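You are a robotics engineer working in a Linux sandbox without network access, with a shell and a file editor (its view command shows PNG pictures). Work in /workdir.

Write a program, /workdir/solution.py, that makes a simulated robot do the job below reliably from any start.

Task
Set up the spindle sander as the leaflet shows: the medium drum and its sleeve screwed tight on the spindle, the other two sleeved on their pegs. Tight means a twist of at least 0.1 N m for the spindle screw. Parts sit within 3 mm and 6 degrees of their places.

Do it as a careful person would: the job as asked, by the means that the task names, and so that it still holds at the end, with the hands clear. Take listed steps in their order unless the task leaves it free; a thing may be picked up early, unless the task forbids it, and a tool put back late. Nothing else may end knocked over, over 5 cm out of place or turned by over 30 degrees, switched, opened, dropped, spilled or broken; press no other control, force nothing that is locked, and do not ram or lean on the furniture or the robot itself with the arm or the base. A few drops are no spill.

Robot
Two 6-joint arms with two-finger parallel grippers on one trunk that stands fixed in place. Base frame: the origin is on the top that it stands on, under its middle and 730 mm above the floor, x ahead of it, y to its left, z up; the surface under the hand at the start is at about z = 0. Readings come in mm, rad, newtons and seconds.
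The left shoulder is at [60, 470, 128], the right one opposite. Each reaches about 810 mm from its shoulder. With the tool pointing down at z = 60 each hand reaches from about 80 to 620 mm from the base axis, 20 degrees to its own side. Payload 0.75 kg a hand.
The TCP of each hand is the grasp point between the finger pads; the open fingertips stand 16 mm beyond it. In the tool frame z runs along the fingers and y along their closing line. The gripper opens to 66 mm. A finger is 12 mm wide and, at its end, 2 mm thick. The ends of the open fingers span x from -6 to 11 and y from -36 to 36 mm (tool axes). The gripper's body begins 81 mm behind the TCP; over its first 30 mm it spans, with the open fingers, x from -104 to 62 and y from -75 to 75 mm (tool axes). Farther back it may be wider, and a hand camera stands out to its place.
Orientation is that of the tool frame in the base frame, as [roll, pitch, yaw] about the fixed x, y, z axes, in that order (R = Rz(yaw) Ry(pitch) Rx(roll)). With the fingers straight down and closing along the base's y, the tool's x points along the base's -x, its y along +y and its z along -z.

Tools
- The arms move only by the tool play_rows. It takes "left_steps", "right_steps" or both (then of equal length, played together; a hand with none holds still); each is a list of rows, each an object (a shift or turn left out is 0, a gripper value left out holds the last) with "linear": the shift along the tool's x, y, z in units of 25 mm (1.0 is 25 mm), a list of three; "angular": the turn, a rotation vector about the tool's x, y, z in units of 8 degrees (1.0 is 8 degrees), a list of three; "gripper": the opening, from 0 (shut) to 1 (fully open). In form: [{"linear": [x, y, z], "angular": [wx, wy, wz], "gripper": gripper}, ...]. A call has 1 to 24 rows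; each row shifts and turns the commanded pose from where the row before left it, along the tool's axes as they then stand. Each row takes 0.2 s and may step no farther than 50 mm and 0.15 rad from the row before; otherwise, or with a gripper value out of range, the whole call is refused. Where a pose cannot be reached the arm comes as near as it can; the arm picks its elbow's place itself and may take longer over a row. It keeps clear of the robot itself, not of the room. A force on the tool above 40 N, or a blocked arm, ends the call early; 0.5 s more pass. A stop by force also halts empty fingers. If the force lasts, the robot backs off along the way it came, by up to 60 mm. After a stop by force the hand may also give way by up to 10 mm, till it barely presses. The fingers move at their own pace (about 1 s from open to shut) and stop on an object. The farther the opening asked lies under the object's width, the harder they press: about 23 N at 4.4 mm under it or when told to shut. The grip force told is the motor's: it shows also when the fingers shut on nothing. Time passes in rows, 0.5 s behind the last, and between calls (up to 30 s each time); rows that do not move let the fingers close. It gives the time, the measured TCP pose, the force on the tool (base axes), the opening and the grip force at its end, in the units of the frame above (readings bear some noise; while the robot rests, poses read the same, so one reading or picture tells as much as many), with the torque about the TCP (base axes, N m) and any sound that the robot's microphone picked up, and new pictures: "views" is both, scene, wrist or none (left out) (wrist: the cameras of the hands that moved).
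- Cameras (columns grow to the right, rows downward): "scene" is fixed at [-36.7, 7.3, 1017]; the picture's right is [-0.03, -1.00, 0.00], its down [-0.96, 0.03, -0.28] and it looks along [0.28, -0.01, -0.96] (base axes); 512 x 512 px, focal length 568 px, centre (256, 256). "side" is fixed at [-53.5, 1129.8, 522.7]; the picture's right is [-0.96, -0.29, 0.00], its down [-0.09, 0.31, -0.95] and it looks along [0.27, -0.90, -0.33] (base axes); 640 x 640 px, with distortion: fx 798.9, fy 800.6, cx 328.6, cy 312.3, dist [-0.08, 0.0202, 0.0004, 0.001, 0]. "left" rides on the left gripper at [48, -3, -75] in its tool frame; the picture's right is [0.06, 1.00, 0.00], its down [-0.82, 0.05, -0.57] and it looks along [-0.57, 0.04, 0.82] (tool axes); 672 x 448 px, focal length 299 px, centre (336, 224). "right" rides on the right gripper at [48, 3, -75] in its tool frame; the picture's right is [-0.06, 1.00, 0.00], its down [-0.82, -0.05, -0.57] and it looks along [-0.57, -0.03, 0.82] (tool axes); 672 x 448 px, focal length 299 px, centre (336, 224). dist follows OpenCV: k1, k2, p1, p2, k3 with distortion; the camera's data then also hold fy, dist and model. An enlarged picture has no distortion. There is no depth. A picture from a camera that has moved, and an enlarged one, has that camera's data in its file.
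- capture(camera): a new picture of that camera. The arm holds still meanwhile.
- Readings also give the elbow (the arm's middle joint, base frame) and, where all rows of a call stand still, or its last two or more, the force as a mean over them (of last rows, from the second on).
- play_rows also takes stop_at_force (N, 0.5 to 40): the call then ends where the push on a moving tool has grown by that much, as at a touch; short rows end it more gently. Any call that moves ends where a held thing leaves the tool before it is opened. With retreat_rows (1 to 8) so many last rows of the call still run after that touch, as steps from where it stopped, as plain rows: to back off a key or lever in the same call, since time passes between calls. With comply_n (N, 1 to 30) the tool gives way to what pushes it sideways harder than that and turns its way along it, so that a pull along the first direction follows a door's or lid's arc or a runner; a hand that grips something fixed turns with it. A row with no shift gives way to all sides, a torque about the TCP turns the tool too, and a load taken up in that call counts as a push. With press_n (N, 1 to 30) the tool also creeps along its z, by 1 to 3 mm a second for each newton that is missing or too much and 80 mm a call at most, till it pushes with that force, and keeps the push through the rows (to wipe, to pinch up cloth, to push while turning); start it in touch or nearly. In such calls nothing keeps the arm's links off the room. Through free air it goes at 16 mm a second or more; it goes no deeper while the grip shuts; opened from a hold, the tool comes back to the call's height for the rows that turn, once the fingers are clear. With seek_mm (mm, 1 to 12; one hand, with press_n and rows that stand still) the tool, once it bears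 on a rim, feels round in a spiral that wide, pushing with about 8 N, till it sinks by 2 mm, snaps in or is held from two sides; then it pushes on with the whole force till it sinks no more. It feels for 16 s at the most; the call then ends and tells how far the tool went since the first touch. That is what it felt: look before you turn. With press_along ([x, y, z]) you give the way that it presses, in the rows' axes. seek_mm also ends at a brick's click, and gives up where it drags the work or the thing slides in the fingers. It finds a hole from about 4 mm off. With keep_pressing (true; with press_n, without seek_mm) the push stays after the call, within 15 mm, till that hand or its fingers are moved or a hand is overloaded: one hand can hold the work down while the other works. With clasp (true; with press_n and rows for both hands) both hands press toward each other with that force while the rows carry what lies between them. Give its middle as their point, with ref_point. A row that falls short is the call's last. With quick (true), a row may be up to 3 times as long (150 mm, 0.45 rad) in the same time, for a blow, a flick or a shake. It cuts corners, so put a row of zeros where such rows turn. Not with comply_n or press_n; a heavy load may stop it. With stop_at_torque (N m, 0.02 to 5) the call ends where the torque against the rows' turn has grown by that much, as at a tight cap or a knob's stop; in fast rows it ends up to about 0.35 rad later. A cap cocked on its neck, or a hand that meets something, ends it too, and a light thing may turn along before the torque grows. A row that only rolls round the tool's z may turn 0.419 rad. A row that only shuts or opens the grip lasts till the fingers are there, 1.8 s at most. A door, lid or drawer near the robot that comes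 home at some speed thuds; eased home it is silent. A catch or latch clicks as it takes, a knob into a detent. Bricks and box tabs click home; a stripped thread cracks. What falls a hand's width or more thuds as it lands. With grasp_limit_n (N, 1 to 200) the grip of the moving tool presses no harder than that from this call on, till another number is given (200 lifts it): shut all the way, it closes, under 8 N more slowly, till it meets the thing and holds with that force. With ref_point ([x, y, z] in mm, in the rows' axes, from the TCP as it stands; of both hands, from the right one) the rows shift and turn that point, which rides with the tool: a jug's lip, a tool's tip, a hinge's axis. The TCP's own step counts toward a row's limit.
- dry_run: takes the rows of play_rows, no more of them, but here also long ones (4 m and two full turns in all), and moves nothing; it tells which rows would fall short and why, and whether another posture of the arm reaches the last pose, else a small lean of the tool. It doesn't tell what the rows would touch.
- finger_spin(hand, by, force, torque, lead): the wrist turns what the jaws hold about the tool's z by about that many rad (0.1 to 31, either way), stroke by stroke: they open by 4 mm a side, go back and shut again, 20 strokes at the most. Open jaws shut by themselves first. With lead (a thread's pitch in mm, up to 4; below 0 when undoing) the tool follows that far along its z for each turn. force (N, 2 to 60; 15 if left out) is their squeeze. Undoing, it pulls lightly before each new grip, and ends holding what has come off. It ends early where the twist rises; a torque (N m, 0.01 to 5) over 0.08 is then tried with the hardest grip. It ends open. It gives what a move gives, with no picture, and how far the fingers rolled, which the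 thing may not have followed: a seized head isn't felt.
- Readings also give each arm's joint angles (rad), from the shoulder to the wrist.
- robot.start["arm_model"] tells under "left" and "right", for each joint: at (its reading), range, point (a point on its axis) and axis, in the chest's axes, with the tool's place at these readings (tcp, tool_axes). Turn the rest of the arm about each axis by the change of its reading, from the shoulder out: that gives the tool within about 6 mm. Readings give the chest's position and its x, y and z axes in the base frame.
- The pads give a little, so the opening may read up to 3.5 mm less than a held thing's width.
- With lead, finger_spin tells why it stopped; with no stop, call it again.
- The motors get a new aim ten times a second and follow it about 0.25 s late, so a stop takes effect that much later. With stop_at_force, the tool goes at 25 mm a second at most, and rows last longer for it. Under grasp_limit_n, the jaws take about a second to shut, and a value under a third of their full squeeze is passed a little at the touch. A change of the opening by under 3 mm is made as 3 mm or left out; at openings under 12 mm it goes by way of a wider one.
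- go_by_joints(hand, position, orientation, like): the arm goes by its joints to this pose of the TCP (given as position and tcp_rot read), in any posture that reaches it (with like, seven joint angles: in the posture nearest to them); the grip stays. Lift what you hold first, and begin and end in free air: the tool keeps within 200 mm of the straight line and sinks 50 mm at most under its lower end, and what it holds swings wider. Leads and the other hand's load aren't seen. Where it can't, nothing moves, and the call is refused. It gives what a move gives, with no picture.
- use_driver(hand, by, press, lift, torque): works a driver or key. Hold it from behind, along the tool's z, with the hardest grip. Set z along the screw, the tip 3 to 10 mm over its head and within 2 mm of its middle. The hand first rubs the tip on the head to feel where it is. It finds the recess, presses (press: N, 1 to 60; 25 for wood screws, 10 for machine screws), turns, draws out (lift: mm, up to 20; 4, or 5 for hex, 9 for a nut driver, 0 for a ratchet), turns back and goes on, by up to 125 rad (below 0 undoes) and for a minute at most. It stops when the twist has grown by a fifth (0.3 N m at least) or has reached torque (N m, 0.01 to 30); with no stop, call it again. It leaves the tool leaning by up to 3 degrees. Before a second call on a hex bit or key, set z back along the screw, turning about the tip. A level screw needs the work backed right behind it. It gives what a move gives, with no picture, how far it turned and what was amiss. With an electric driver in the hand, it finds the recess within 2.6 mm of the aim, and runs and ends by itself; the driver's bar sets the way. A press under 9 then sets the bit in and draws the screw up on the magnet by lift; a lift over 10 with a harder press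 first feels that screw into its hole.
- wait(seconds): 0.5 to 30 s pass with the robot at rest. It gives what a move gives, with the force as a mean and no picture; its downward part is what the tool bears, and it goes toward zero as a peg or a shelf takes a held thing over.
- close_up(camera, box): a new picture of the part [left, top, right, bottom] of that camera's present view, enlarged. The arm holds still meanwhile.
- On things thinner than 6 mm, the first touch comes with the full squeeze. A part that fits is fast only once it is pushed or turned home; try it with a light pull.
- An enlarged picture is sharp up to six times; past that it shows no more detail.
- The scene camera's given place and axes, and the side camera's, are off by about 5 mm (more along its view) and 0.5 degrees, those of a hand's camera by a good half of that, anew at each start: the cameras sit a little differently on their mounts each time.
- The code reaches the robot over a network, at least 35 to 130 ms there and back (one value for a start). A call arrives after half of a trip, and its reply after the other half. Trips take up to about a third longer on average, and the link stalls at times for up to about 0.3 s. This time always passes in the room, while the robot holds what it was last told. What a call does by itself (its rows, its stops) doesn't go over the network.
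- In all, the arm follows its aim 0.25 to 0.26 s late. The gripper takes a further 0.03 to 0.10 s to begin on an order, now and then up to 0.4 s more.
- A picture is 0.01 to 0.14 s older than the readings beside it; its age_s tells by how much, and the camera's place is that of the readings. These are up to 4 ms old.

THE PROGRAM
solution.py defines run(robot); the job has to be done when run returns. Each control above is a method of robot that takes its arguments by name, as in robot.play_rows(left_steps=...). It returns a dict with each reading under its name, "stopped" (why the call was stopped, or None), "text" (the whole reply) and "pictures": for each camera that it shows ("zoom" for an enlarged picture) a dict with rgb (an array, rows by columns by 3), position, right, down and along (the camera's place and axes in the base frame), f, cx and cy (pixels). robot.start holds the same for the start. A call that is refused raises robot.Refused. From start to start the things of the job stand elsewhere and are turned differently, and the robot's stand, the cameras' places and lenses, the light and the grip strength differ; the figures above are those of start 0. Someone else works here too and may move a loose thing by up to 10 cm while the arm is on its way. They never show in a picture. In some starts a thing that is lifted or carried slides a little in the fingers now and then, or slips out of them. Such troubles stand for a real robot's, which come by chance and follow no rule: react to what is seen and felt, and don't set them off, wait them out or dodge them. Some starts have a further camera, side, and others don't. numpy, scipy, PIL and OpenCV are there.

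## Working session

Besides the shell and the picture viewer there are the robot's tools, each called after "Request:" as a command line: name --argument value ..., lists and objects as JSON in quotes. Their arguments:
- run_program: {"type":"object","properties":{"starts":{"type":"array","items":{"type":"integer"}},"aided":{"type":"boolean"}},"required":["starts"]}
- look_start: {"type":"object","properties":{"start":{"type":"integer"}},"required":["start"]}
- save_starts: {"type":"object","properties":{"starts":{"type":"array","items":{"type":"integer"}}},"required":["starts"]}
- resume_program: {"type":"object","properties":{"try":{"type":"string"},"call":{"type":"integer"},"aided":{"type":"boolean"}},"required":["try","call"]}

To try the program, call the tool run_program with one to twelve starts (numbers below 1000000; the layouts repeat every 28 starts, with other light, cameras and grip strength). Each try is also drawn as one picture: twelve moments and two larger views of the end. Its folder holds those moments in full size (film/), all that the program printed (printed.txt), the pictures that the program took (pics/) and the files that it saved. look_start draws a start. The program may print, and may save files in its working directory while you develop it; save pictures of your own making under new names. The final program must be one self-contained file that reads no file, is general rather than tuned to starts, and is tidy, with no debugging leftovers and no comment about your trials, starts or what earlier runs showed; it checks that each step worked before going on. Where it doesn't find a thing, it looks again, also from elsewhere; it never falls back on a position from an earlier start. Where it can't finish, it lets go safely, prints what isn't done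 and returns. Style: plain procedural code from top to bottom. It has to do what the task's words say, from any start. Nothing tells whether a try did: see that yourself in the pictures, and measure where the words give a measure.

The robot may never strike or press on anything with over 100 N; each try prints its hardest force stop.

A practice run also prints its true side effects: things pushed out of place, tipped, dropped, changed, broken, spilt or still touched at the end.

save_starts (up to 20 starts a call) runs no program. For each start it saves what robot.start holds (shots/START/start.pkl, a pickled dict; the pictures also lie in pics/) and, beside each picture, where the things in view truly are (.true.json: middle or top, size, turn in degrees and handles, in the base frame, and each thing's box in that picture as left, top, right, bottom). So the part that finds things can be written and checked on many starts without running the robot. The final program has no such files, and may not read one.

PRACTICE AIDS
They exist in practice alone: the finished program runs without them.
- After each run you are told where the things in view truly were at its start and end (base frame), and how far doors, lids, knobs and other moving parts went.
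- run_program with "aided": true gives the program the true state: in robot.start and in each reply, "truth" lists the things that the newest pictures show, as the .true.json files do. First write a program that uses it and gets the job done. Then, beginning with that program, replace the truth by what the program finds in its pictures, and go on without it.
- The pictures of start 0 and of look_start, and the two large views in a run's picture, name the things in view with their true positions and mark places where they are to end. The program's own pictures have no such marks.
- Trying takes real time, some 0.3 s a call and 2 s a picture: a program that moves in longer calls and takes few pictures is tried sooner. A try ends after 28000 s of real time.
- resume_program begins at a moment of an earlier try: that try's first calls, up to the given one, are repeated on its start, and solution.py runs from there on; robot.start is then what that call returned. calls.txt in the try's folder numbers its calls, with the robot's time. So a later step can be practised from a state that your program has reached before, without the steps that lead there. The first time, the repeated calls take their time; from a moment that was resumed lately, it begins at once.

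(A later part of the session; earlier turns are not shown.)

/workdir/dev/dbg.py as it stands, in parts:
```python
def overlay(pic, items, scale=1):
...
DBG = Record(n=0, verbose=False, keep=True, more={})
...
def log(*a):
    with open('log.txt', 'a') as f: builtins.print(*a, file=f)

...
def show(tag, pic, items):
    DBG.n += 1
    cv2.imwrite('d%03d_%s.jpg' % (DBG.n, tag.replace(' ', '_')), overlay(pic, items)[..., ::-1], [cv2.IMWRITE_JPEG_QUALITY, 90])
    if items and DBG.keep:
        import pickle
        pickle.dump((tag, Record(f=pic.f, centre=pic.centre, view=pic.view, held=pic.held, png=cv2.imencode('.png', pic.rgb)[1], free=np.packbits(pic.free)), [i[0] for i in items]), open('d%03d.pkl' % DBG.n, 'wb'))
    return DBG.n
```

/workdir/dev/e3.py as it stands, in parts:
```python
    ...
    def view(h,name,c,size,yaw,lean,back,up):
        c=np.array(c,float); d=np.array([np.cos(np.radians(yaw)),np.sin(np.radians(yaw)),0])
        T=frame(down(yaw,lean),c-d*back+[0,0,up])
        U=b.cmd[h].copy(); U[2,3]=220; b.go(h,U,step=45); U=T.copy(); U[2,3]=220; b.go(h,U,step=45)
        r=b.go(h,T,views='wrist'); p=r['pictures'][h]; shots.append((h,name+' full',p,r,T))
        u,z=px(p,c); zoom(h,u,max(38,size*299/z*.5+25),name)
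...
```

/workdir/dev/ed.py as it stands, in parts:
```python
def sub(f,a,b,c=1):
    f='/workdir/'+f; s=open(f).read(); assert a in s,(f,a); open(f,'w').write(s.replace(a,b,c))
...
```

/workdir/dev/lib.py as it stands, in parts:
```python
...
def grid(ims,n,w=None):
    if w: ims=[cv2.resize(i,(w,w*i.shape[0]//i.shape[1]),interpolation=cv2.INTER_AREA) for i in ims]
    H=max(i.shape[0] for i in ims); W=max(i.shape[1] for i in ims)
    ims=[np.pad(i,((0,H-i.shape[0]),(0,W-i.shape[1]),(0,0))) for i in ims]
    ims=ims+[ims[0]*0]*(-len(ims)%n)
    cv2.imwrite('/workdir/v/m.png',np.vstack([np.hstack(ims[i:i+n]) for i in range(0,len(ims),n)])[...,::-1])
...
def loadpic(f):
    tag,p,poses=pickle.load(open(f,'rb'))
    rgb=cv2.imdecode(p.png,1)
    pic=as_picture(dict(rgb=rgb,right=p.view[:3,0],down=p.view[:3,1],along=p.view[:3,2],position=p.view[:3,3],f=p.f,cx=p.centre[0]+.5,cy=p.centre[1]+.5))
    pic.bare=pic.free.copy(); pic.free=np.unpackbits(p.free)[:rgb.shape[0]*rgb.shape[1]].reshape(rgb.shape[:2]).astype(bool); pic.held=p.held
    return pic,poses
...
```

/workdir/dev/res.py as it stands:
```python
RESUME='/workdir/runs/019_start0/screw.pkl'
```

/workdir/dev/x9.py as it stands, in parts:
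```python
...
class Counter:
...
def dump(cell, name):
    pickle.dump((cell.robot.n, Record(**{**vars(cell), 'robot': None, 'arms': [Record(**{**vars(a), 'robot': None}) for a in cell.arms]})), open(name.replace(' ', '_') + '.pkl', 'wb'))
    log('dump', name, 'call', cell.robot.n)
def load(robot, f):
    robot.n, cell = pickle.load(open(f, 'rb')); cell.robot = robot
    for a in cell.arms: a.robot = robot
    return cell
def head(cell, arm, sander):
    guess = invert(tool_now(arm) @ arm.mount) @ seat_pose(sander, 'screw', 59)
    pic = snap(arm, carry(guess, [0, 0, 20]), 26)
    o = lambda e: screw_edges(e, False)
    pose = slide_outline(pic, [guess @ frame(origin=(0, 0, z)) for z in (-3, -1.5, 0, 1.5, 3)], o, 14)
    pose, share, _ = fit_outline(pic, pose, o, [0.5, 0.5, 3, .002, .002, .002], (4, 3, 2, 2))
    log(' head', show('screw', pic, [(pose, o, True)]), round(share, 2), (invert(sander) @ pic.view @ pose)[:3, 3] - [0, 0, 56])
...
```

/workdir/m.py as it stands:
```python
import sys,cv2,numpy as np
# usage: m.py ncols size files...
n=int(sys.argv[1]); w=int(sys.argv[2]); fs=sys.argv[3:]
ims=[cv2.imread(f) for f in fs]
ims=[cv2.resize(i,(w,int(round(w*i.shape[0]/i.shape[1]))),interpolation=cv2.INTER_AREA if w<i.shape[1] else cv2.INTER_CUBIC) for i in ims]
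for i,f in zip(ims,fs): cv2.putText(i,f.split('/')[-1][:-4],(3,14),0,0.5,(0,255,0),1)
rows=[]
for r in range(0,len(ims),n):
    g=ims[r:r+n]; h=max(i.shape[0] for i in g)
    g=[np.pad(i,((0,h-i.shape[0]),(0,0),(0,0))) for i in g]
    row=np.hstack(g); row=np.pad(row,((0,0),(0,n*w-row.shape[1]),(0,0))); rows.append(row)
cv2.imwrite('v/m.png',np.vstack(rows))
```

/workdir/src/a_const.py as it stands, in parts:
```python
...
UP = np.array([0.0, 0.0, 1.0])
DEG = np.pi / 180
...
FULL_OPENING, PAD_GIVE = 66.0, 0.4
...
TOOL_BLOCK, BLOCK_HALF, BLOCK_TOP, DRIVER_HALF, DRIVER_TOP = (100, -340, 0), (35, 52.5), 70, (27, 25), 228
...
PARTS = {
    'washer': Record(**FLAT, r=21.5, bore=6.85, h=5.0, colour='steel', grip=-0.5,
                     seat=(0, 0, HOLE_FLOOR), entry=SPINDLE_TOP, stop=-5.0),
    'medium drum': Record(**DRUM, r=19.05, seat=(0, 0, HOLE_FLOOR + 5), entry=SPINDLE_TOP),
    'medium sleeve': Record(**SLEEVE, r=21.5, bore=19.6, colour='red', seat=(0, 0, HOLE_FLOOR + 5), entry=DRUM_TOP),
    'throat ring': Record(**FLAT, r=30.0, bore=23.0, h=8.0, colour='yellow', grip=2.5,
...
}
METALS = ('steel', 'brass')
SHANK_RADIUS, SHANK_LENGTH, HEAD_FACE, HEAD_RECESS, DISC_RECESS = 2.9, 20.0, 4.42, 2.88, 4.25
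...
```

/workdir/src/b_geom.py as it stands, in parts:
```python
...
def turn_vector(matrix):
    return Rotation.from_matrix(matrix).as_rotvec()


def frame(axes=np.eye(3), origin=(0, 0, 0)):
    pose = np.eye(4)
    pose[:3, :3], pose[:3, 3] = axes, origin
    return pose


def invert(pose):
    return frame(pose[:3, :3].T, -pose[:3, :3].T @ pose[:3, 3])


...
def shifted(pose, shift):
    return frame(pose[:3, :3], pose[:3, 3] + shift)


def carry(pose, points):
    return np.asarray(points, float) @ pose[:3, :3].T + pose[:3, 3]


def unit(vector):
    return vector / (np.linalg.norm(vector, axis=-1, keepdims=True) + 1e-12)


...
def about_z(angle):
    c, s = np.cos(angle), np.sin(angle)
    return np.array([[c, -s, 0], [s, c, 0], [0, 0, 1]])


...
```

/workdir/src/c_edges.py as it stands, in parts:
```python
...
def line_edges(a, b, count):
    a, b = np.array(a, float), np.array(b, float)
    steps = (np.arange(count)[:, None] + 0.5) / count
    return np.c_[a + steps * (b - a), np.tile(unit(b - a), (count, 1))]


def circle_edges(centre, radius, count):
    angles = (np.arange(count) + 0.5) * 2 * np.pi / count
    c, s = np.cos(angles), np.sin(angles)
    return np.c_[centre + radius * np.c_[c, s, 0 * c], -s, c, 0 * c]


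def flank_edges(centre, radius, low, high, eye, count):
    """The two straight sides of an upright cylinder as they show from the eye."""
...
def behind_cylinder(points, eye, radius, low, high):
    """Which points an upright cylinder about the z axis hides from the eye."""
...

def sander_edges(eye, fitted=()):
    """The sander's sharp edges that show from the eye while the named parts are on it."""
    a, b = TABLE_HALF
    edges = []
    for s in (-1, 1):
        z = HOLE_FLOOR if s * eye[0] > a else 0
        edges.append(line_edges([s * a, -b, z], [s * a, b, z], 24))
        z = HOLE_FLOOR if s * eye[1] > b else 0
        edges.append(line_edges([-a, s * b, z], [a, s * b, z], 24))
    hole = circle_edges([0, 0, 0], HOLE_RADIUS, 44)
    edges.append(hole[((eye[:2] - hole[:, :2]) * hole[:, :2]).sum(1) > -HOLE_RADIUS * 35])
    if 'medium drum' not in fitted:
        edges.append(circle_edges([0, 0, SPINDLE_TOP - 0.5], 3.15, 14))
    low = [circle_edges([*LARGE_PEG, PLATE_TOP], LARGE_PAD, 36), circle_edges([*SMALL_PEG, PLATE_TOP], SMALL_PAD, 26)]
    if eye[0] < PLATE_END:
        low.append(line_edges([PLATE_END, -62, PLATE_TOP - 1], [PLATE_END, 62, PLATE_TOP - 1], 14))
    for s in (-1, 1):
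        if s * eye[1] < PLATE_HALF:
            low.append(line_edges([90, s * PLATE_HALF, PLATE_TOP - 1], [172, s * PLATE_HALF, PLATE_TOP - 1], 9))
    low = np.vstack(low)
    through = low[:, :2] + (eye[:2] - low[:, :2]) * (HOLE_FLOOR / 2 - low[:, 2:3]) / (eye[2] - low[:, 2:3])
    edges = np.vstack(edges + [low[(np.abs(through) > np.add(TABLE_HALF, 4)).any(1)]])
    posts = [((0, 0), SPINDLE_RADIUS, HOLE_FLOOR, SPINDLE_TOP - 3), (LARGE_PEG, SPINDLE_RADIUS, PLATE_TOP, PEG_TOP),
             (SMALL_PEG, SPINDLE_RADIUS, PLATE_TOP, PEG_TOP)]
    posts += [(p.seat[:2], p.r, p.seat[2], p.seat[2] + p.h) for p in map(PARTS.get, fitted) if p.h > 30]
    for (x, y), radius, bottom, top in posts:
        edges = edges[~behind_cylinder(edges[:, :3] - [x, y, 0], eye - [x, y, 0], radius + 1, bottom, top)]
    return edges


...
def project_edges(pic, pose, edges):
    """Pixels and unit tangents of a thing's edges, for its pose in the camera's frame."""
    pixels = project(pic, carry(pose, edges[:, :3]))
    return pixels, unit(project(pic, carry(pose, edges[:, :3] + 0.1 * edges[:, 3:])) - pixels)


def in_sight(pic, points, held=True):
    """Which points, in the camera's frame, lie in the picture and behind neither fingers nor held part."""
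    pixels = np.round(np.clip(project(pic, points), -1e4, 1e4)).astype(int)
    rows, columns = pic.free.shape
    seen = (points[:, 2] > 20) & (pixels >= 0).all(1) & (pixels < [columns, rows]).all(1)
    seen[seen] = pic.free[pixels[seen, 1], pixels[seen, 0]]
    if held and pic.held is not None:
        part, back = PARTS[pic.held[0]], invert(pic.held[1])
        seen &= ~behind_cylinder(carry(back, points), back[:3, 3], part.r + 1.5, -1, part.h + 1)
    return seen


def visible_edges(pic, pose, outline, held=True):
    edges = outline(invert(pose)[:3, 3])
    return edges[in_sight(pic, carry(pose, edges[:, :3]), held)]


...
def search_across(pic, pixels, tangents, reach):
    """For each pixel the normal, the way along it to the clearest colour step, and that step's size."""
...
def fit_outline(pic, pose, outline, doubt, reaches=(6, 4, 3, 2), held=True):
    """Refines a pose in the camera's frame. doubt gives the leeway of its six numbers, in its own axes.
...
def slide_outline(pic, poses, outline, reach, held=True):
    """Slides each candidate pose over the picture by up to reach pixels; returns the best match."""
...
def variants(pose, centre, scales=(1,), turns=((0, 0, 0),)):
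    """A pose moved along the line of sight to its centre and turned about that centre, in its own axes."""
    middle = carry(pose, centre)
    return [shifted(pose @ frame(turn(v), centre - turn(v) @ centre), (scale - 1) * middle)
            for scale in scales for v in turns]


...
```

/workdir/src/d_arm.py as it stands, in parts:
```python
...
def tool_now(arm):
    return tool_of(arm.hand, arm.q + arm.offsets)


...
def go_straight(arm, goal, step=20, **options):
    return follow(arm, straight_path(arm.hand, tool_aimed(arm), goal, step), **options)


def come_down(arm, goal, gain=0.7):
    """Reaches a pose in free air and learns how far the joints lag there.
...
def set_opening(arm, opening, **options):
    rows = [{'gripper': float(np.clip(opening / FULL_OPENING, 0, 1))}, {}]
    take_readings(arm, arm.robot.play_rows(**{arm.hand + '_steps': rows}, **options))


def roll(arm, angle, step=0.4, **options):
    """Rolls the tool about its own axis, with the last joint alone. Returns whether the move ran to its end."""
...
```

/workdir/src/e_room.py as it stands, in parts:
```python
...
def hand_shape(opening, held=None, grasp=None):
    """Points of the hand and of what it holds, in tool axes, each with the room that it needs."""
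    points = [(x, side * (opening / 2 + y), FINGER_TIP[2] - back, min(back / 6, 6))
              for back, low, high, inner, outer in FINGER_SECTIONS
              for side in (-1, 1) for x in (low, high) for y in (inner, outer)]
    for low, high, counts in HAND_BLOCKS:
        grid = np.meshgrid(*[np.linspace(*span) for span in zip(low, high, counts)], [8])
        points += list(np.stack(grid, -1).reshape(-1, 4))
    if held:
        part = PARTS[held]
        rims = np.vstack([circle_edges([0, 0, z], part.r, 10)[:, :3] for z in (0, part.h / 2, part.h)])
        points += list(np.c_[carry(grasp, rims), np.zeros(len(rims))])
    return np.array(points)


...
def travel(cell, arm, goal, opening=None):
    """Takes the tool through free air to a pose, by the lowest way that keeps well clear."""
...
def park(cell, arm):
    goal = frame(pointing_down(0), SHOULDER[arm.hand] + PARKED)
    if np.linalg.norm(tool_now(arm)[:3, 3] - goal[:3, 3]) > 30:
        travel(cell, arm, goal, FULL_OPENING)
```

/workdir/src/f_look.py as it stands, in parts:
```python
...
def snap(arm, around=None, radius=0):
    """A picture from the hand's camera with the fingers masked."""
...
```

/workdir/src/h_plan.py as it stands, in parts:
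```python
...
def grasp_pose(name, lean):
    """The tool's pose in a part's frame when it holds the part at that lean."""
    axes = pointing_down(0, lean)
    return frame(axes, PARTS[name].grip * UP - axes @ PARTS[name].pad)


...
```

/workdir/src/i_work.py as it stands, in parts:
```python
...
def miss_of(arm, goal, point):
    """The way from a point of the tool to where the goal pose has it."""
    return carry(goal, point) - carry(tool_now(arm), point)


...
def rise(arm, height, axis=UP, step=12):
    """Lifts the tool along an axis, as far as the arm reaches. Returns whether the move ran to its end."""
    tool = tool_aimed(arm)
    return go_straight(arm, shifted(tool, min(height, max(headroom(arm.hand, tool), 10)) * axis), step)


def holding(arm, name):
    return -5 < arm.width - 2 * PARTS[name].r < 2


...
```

View /workdir/v/m.png

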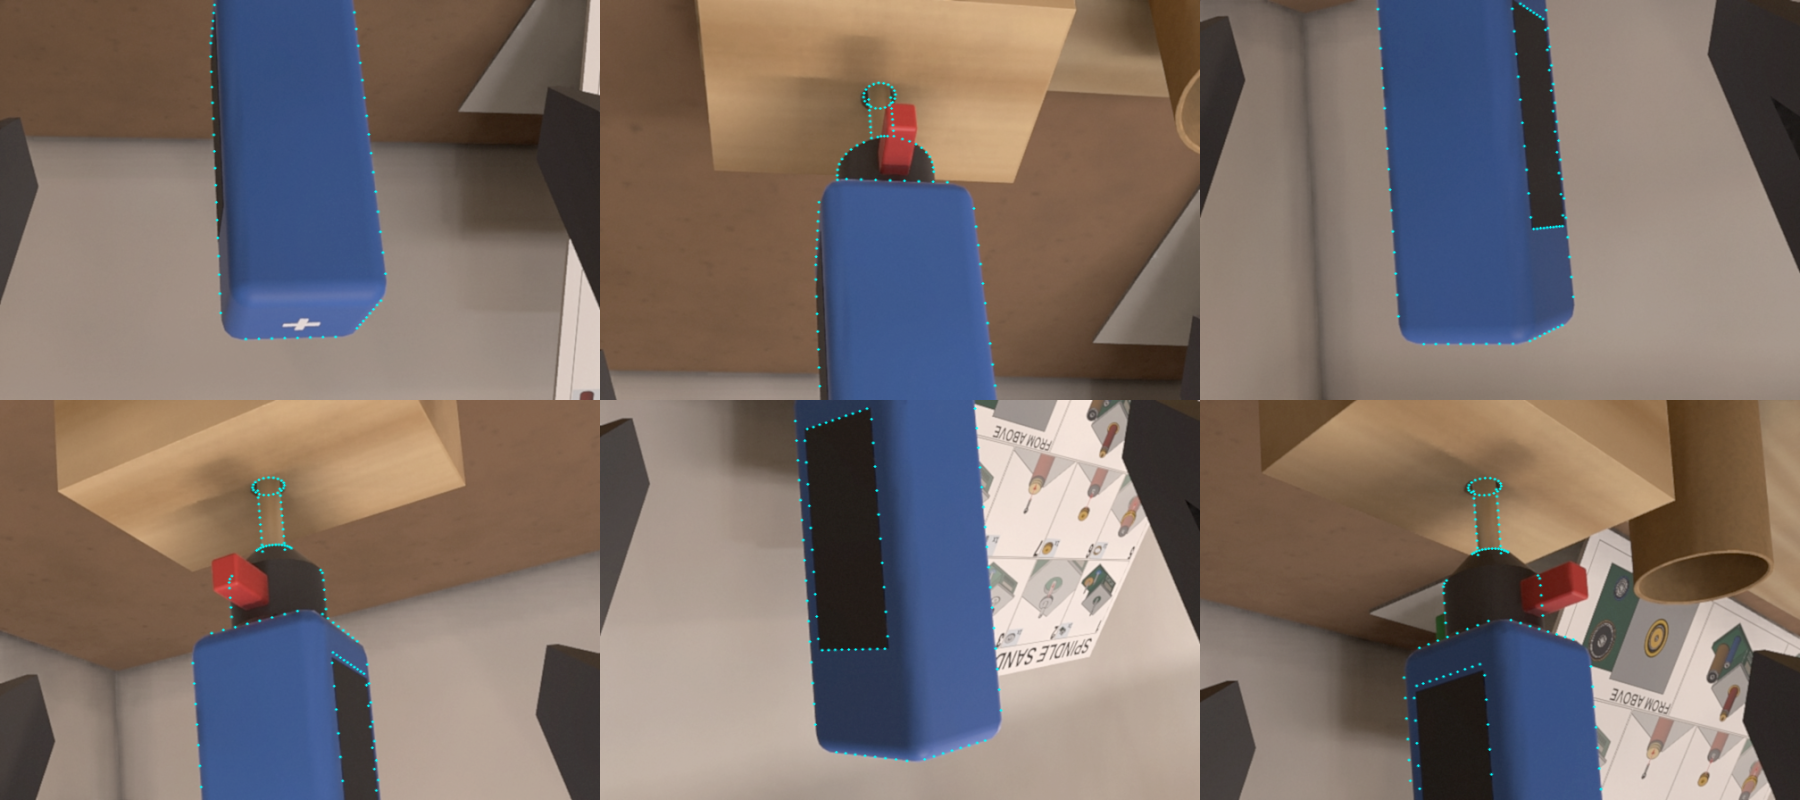

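```bash
cd /workdir && cat > /tmp/e.py <<'EOF'
exec(open('/workdir/dev/ed.py').read())
sub('src/a_const.py',"METALS = (",'''
# The electric screwdriver. Its origin is the bit's tip, and its black patches face along x. It runs when pressed.
DRIVER = Record(pad=(3, 0, 3), grip=178.0, r=21.0, h=220.0, squeeze=200)
THINGS = {**PARTS, 'driver': DRIVER}
HANDLE_LOW, HANDLE_ROUND, PATCH_HALF, PATCH_LOW, PATCH_TOP = 112.7, 5.1, 13.8, 127.5, 190.0
NOSE_LOW, SHAFT_RADIUS, SOCKET_RADIUS, SOCKET_DEPTH, DRIVER_LEAN = 86.0, 3.4, 4.9, 64.0, -76 * DEG
METALS = (''')
sub('src/c_edges.py',"def sander_edges(",'''def behind_handle(points, eye):
    """Which points the driver's handle hides from an eye that faces its patch."""
    flat = DRIVER.r - HANDLE_ROUND
    return np.any([behind_cylinder(points - [flat, y, 0], eye - [flat, y, 0], HANDLE_ROUND + 1.5, HANDLE_LOW + 1, DRIVER.h)
                   for y in np.linspace(-flat, flat, 7)], axis=0)


def driver_edges(eye, lowest=0):
    """The driver's outline above a level, as it shows from an eye that faces its patch."""
    flat, low = DRIVER.r - HANDLE_ROUND, HANDLE_LOW + HANDLE_ROUND
    sides = np.vstack([flank_edges((flat, y), HANDLE_ROUND, low, DRIVER.h - HANDLE_ROUND, eye, 20) for y in (-flat, flat)])
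    ray = unit((eye - [flat, 0, low]) * [1, 0, 1])
    foot = np.array([flat, 0, low]) + HANDLE_ROUND * np.array([ray[2], 0, -ray[0]])
    patch = [(DRIVER.r, y, z) for y, z in ((-PATCH_HALF, PATCH_LOW), (PATCH_HALF, PATCH_LOW), (PATCH_HALF, PATCH_TOP),
                                           (-PATCH_HALF, PATCH_TOP))]
    shaft = flank_edges((0, 0), SHAFT_RADIUS, max(lowest, 12), NOSE_LOW, eye, 40)
    return np.vstack([sides[np.abs(sides[:, 1]) > flat], line_edges(foot - [0, flat, 0], foot + [0, flat, 0], 14),
                      *(line_edges(a, b, 14) for a, b in zip(patch, np.roll(patch, 1, 0))),
                      shaft[~behind_handle(shaft[:, :3], eye)]])


def sander_edges(''')
sub('src/c_edges.py',"""        part, back = PARTS[pic.held[0]], invert(pic.held[1])
        seen &= ~behind_cylinder(carry(back, points), back[:3, 3], part.r + 1.5, -1, part.h + 1)
""","""        part, back = THINGS[pic.held[0]], invert(pic.held[1])
        points, eye = carry(back, points), back[:3, 3]
        seen &= ~behind_cylinder(points, eye, SHAFT_RADIUS + 0.5 if part is DRIVER else part.r + 1.5, -1, part.h + 1)
        if part is DRIVER:
            seen &= ~behind_handle(points, eye)
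""")
sub('src/e_room.py',"part = PARTS[held]","part = THINGS[held]")
sub('src/h_plan.py',"frame(axes, PARTS[name].grip * UP - axes @ PARTS[name].pad)","frame(axes, THINGS[name].grip * UP - axes @ THINGS[name].pad)")
sub('src/i_work.py',"arm.width - 2 * PARTS[name].r < 2","arm.width - 2 * THINGS[name].r < 2")
EOF
python3 /tmp/e.py
python3 - <<'EOF'
s=open('/workdir/dev/x9.py').read()
a=s.index("def head(")
open('/workdir/dev/xh.py','w').write(s[:a])
EOF
cat > dev/x11.py <<'EOF'
def fit_driver(pic, guess, lowest, doubt, reach):
    mid = frame(origin=DRIVER.grip * UP)
    o = lambda eye: driver_edges(eye + DRIVER.grip * UP, lowest) - np.r_[DRIVER.grip * UP, 0, 0, 0]
    pose = slide_outline(pic, variants(guess @ mid, np.zeros(3), (0.94, 1, 1.06)), o, reach, False) if reach else guess @ mid
    pose, share, _ = fit_outline(pic, pose, o, doubt, (10, 8, 6, 4, 3, 2), False)
    log('  driver', show('driver', pic, [(pose, o, False)]), round(share, 2), (invert(guess @ mid) @ pose)[:3, 3], turn_vector((invert(guess @ mid) @ pose)[:3, :3]) / DEG)
    return pose @ invert(mid), share
def run(robot):
    robot = Counter(robot); cell = load(robot, RESUME); DBG.t=robot.start['t']; DBG.reply=robot.start; log('=====')
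    left,arm=cell.arms; park(cell,left)
    D = cell.board @ frame(about_z(-90 * DEG), np.add(TOOL_BLOCK, (BLOCK_TOP - SOCKET_DEPTH) * UP)); G = grasp_pose('driver', DRIVER_LEAN)
    travel(cell, arm, shifted(D @ G, 100 * D[:3, 0] + 20 * UP), FULL_OPENING)
    for back, reach in ((90, 50), (52, 20), (52, 6)):
        come_down(arm, shifted(D @ G, back * D[:3, 0]), 0.9)
        pic = snap(arm); pose, share = fit_driver(pic, invert(pic.view) @ D, SOCKET_DEPTH, [6, 6, 6, .02, .02, .05], reach); D = pic.view @ pose
    log(D[:3, 3], D[:2, 2] / DEG)
    go_straight(arm, D @ G, 8); log('miss', miss_of(arm, D @ G, DRIVER.pad) @ D[:3, :3], arm.force)
    set_opening(arm, 0, grasp_limit_n=200); log(arm.width, arm.force)
    arm.held, arm.grasp = 'driver', invert(tool_now(arm)) @ D
    def look():
        pic = snap(arm, carry(invert(arm.mount) @ arm.grasp, 95 * UP), 62)
        arm.grasp = arm.mount @ fit_driver(pic, invert(arm.mount) @ arm.grasp, 0, [2, 1, 2, .02, .04, .03], 10)[0]
    look()
    rise(arm, 100, step=8); log(arm.width, arm.force, (tool_now(arm) @ arm.grasp)[:3, 3]); look()
    show('tip', snap(arm, carry(invert(arm.mount) @ arm.grasp, 15 * UP), 20), [(invert(arm.mount) @ arm.grasp, driver_edges, False)])
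    cell.socket = D
    dump(cell, 'driver')
    cv2.imwrite('side.png',robot.close_up(camera='side',box=[280,200,360,280])['pictures']['zoom']['rgb'][...,::-1])
EOF
python3 build.py dev/res.py dev/xh.py dev/x11.py
```

```text
1569 lines
```

Request:
resume_program --try "019_start0" --call 286

```text
start 0: the program ran to its end; ended at 462 s after 16 calls; force stops 0; side effects: sd tools power is still touched; picture: runs/029_start0/film.png
truly, at the start (base frame, mm): spindle sander middle [281.0, -39.0, 82.0], turned -89.0 degrees; bottom washer middle [354.0, 155.0, 23.0], turned -89.0 degrees; medium rubber drum middle [425.0, -25.0, 47.0], turned 12.0 degrees; medium sanding sleeve middle [309.0, 324.0, 47.0], turned -42.0 degrees; small rubber drum middle [164.0, -151.0, 47.0], turned 176.0 degrees; small sanding sleeve middle [293.0, -229.0, 47.0], turned 69.0 degrees; large rubber drum middle [180.0, -250.0, 47.0], turned 97.0 degrees; large sanding sleeve middle [416.0, -250.0, 47.0], turned -121.0 degrees; throat ring middle [347.0, 240.0, 26.0], turned -89.0 degrees; clamp disc middle [267.0, -320.0, 17.0], turned 31.0 degrees; spindle screw middle [266.0, 268.0, 16.0], turned 11.0 degrees; spindle sander board middle [321.0, -36.0, 12.0], turned -89.0 degrees; electric cross screwdriver middle [424.0, -374.0, 171.0], turned -89.0 degrees; way bar (green end pushed in: it drives in; red: o middle [420.0, -374.0, 120.0], slid to 5.0 (shut -5.0, open 5.0); electric cross screwdriver shaft middle [425.0, -374.0, 67.0], turned to -0.0 degrees (shut 0.0, open 360.0); tool block middle [425.0, -374.0, 47.0], turned -89.0 degrees
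truly, at the end (base frame, mm): spindle sander middle [281.0, -39.0, 82.0], turned -89.0 degrees; medium rubber drum middle [281.0, 9.0, 114.0], turned 59.0 degrees; medium sanding sleeve middle [281.0, 9.0, 114.0], turned -76.0 degrees; small rubber drum middle [164.0, -151.0, 47.0], turned 176.0 degrees; small sanding sleeve middle [293.0, -229.0, 47.0], turned 69.0 degrees; large rubber drum middle [180.0, -250.0, 47.0], turned 97.0 degrees; large sanding sleeve middle [416.0, -250.0, 47.0], turned -121.0 degrees; throat ring middle [280.0, 9.0, 78.0], turned -106.0 degrees; clamp disc middle [281.0, 9.0, 154.0], turned -61.0 degrees; spindle screw middle [280.0, 9.0, 156.0], turned 33.0 degrees; electric cross screwdriver middle [426.0, -375.0, 262.0], turned -90.0 degrees; way bar (green end pushed in: it drives in; red: o middle [420.0, -375.0, 212.0], slid to 5.0 (shut -5.0, open 5.0); electric cross screwdriver shaft middle [425.0, -376.0, 158.0], turned to 0.4 degrees (shut 0.0, open 360.0); tool block middle [423.0, -375.0, 47.0], turned -89.0 degrees; spindle sander board middle [321.0, -36.0, 12.0], turned -89.0 degrees
truly, parts that move: way bar (green end pushed in: it drives in; red: o slides from -5 (shut) to 5 (open) mm: 5 at the start, 5 to 5 on the way, 5 at the end; electric cross screwdriver shaft turns from 0 (shut) to 360 (open) degrees: -0 at the start, -0 to 0.4 on the way, 0.4 at the end
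```

```bash
cd /workdir && ./lg | cut -c1-200; d=$(ls -d runs/* | tail -1); python3 m.py 3 600 $d/d001*.jpg $d/d003*.jpg $d/d004*.jpg $d/d005*.jpg $d/d006*.jpg $d/side.png
```

```text
=====
travel left 0 0 10.9 [31. 277.]
travel right 0 1 5.4 [183. 61.]
 driver 1 0.61 [-3.82 -7.11 -2.12] [1.4 0.63 0.9]
 driver 2 0.57 [1.68 -0.46 -10.06] [-0.33 -0.34 2.24]
 driver 3 0.56 [0.4 1.33 0.68] [0.44 0.4 -5.96]
[425.88 -375.05 6.57] [-1.51 -0.7]
miss [-3.51 0.4 6.55] [3.1 -2. -0.5]
42.1 [2.6 -1.7 0.2]
 driver 4 0.3 [-0.48 0.42 -1.2] [0.19 -1.42 0.38]
42.1 [0.4 -0.6 -5.3] [423.86 -381.32 97.1]
 driver 5 0.5 [-0. -0.28 -1.07] [-0.22 1.03 0.7]
dump driver call 301
```

View /workdir/v/m.png

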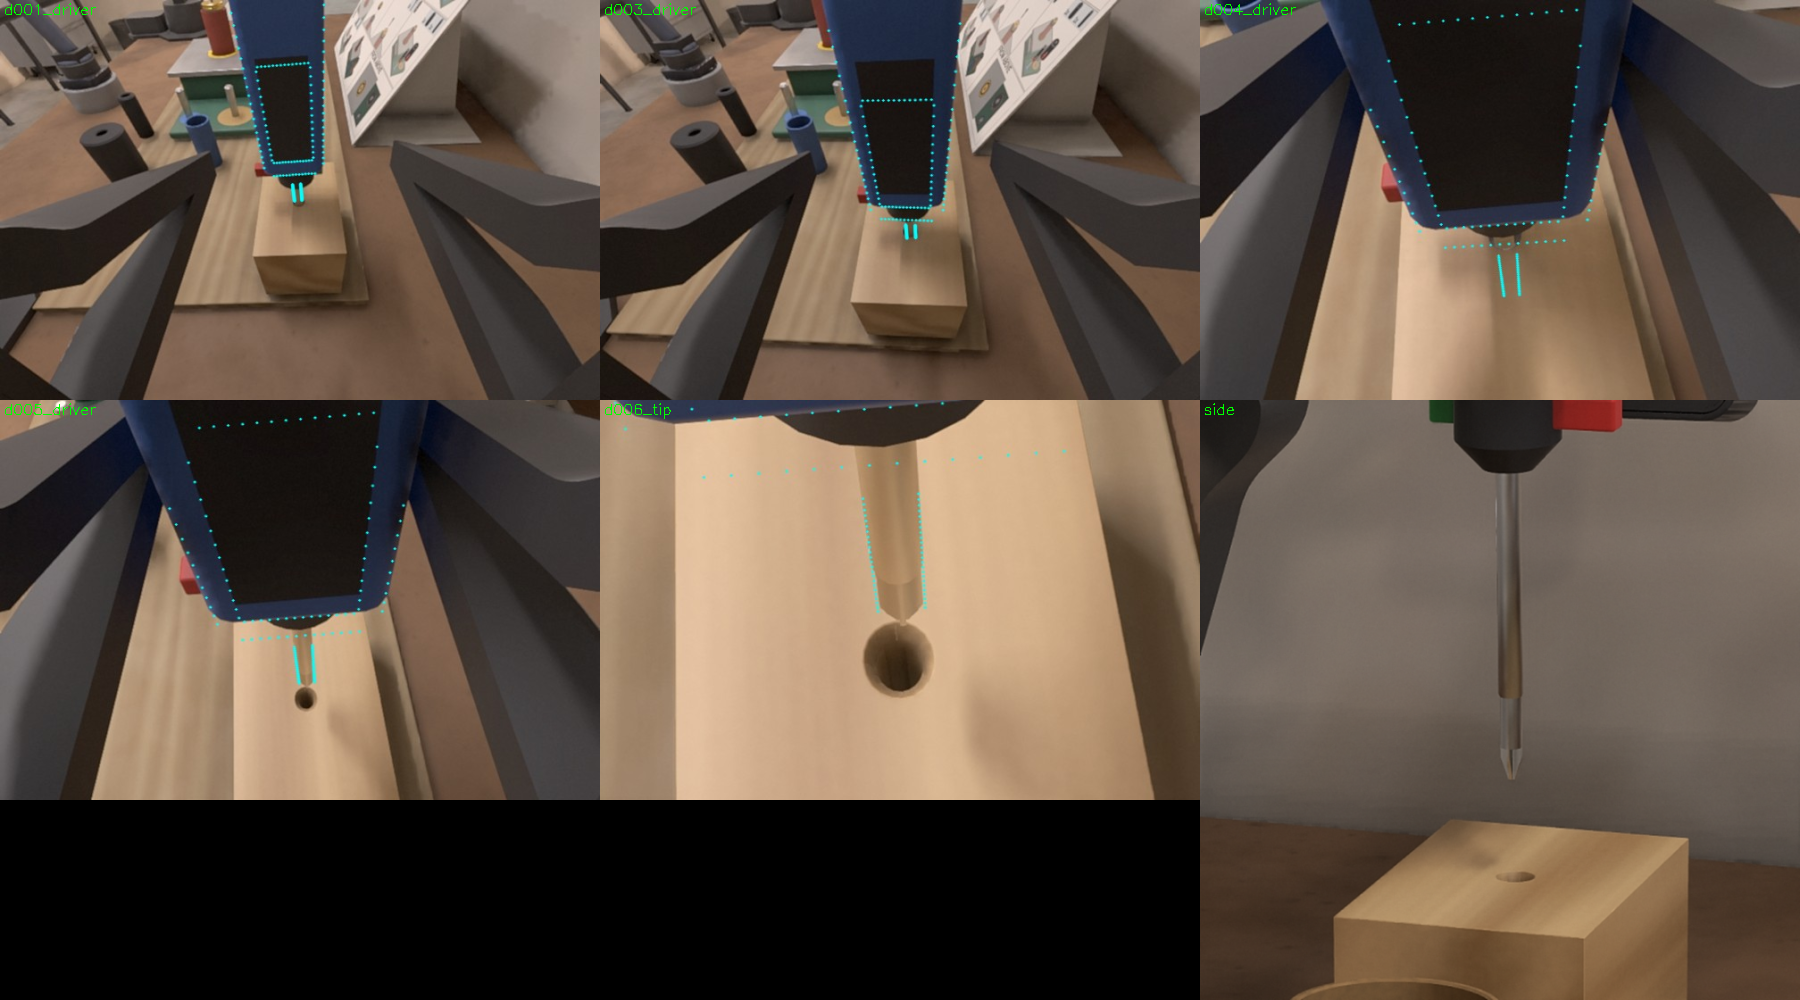

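```bash
cd /workdir && cat > dev/h6.py <<'EOF'
exec(open('/workdir/dev/lib.py').read())
names='rc low nose nlow px p0 p1 shaft send bit cone tip hy'.split()
P0=np.array([5.1,112.7,14.3,94.5,13.8,128,192,3.4,23,3.05,8.5,.8,21])
def E(P,eye,lowest):
    rc,low,nose,nlow,px,p0,p1,shaft,send,bit,cone,tip,hy=P
    flat=21-rc; low=low+rc; fy=hy-rc
    sides = np.vstack([flank_edges((flat, y), rc, low, 220 - rc, eye, 20) for y in (-fy, fy)])
    ray = unit((eye - [flat, 0, low]) * [1, 0, 1]); foot = np.array([flat, 0, low]) + rc * np.array([ray[2], 0, -ray[0]])
    patch = [(21.3, y, z) for y, z in ((-px, p0), (px, p0), (px, p1), (-px, p1))]
    arc=circle_edges([0,0,nlow],nose,40); arc=arc[(arc[:,0]>0)]; arc=arc[~behind_handle(arc[:,:3],eye)]
    sh=[flank_edges((0,0),shaft,send,86,eye,24),flank_edges((0,0),bit,cone,send,eye,6)]+[line_edges([0,s*bit,cone],[0,s*tip,0],6) for s in (-1,1)]
    c=circle_edges([0,0,send],shaft,16); sh.append(c[c[:,0]>1]); sh=np.vstack(sh)
    sh=sh[(sh[:,2]>lowest)&~behind_cylinder(sh[:,:3],eye,nose+.5,nlow,120)&~behind_handle(sh[:,:3],eye)]
    return np.vstack([sides[np.abs(sides[:, 1]) > fy], line_edges(foot - [0, fy, 0], foot + [0, fy, 0], 14),*(line_edges(a, b, 14) for a, b in zip(patch, np.roll(patch, 1, 0))),arc,sh])
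L=[loadpic('runs/029_start0/d%03d.pkl'%n) for n in (1,2,3,4,5,6)]
pics=[l[0] for l in L]; M=frame(origin=178*UP); poses=[l[1][0] for l in L]; poses[5]=poses[5]@M; low=[64,64,64,64,0,0]; P=P0.copy()
O=lambda P,k:(lambda e:E(P,e+178*UP,low[k])-[0,0,178,0,0,0])
for k in range(5):
    g=poses[k]@frame(origin=[0,0,2 if k==0 else 11]); poses[k]=slide_outline(pics[k],variants(g,np.zeros(3),(.94,.97,1,1.03,1.06)),O(P,k),8)
def fit(r):
    for k in range(5): poses[k],sh,_=fit_outline(pics[k],poses[k],O(P,k),[3,3,3,.03,.03,.03],(r,r,3)); S.append(round(sh,2))
    poses[5]=poses[4]
for it in range(8):
    S=[]; fit(max(3,8-2*it))
    for j in range(len(P)):
        ds=np.linspace(-1,1,13)*(3 if it<2 else 1 if it<5 else .4); sc=[]
        for d in ds:
            Q=P.copy(); Q[j]+=d; t=0
            for k,(p,g) in enumerate(zip(pics,poses)):
                e=visible_edges(p,g,O(Q,k),False); px,tt=project_edges(p,g,e); nn,o,s=search_across(p,px,tt,3); t+=(np.exp(-o**2/2.)*np.minimum(s,15)).mean()
            sc.append(t-.02*abs(d))
        P[j]+=ds[np.argmax(sc)]
    print(dict(zip(names,P.round(1).tolist())),S)
for p,g in zip(pics,poses): print((p.view@g@invert(M))[:3,3],(p.view@g)[:2,2]/DEG)
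grid([overlay(p,[(g,O(P,k),False)]) for k,(p,g) in enumerate(zip(pics,poses))][2:],2,672)
EOF
python3 dev/h6.py 2>&1 | tail -9
```

```text
{'rc': 6.4, 'low': 112.7, 'nose': 14.1, 'nlow': 95.1, 'px': 13.7, 'p0': 127.5, 'p1': 192.0, 'shaft': 3.5, 'send': 24.8, 'bit': 3.1, 'cone': 4.9, 'tip': 1.3, 'hy': 21.2} [0.8, 0.71, 0.7, 0.76, 0.82]
{'rc': 6.5, 'low': 112.7, 'nose': 14.0, 'nlow': 95.1, 'px': 13.7, 'p0': 127.5, 'p1': 192.0, 'shaft': 3.5, 'send': 24.4, 'bit': 3.1, 'cone': 4.5, 'tip': 1.5, 'hy': 21.2} [0.81, 0.7, 0.69, 0.75, 0.84]
{'rc': 6.6, 'low': 112.6, 'nose': 14.0, 'nlow': 95.1, 'px': 13.6, 'p0': 127.5, 'p1': 192.0, 'shaft': 3.5, 'send': 24.1, 'bit': 3.1, 'cone': 4.1, 'tip': 1.7, 'hy': 21.2} [0.8, 0.7, 0.71, 0.75, 0.84]
[ 424.79 -378.68   17.14] [-1.49  0.93]
[ 424.48 -378.69   17.69] [-1.28  0.46]
[ 424.68 -378.42   18.21] [-1.34  0.32]
[ 425.43 -376.61   14.38] [-1.41 -0.07]
[ 422.93 -378.2   106.1 ] [-0.4   0.19]
[ 422.93 -378.2   106.1 ] [-0.4   0.19]
```

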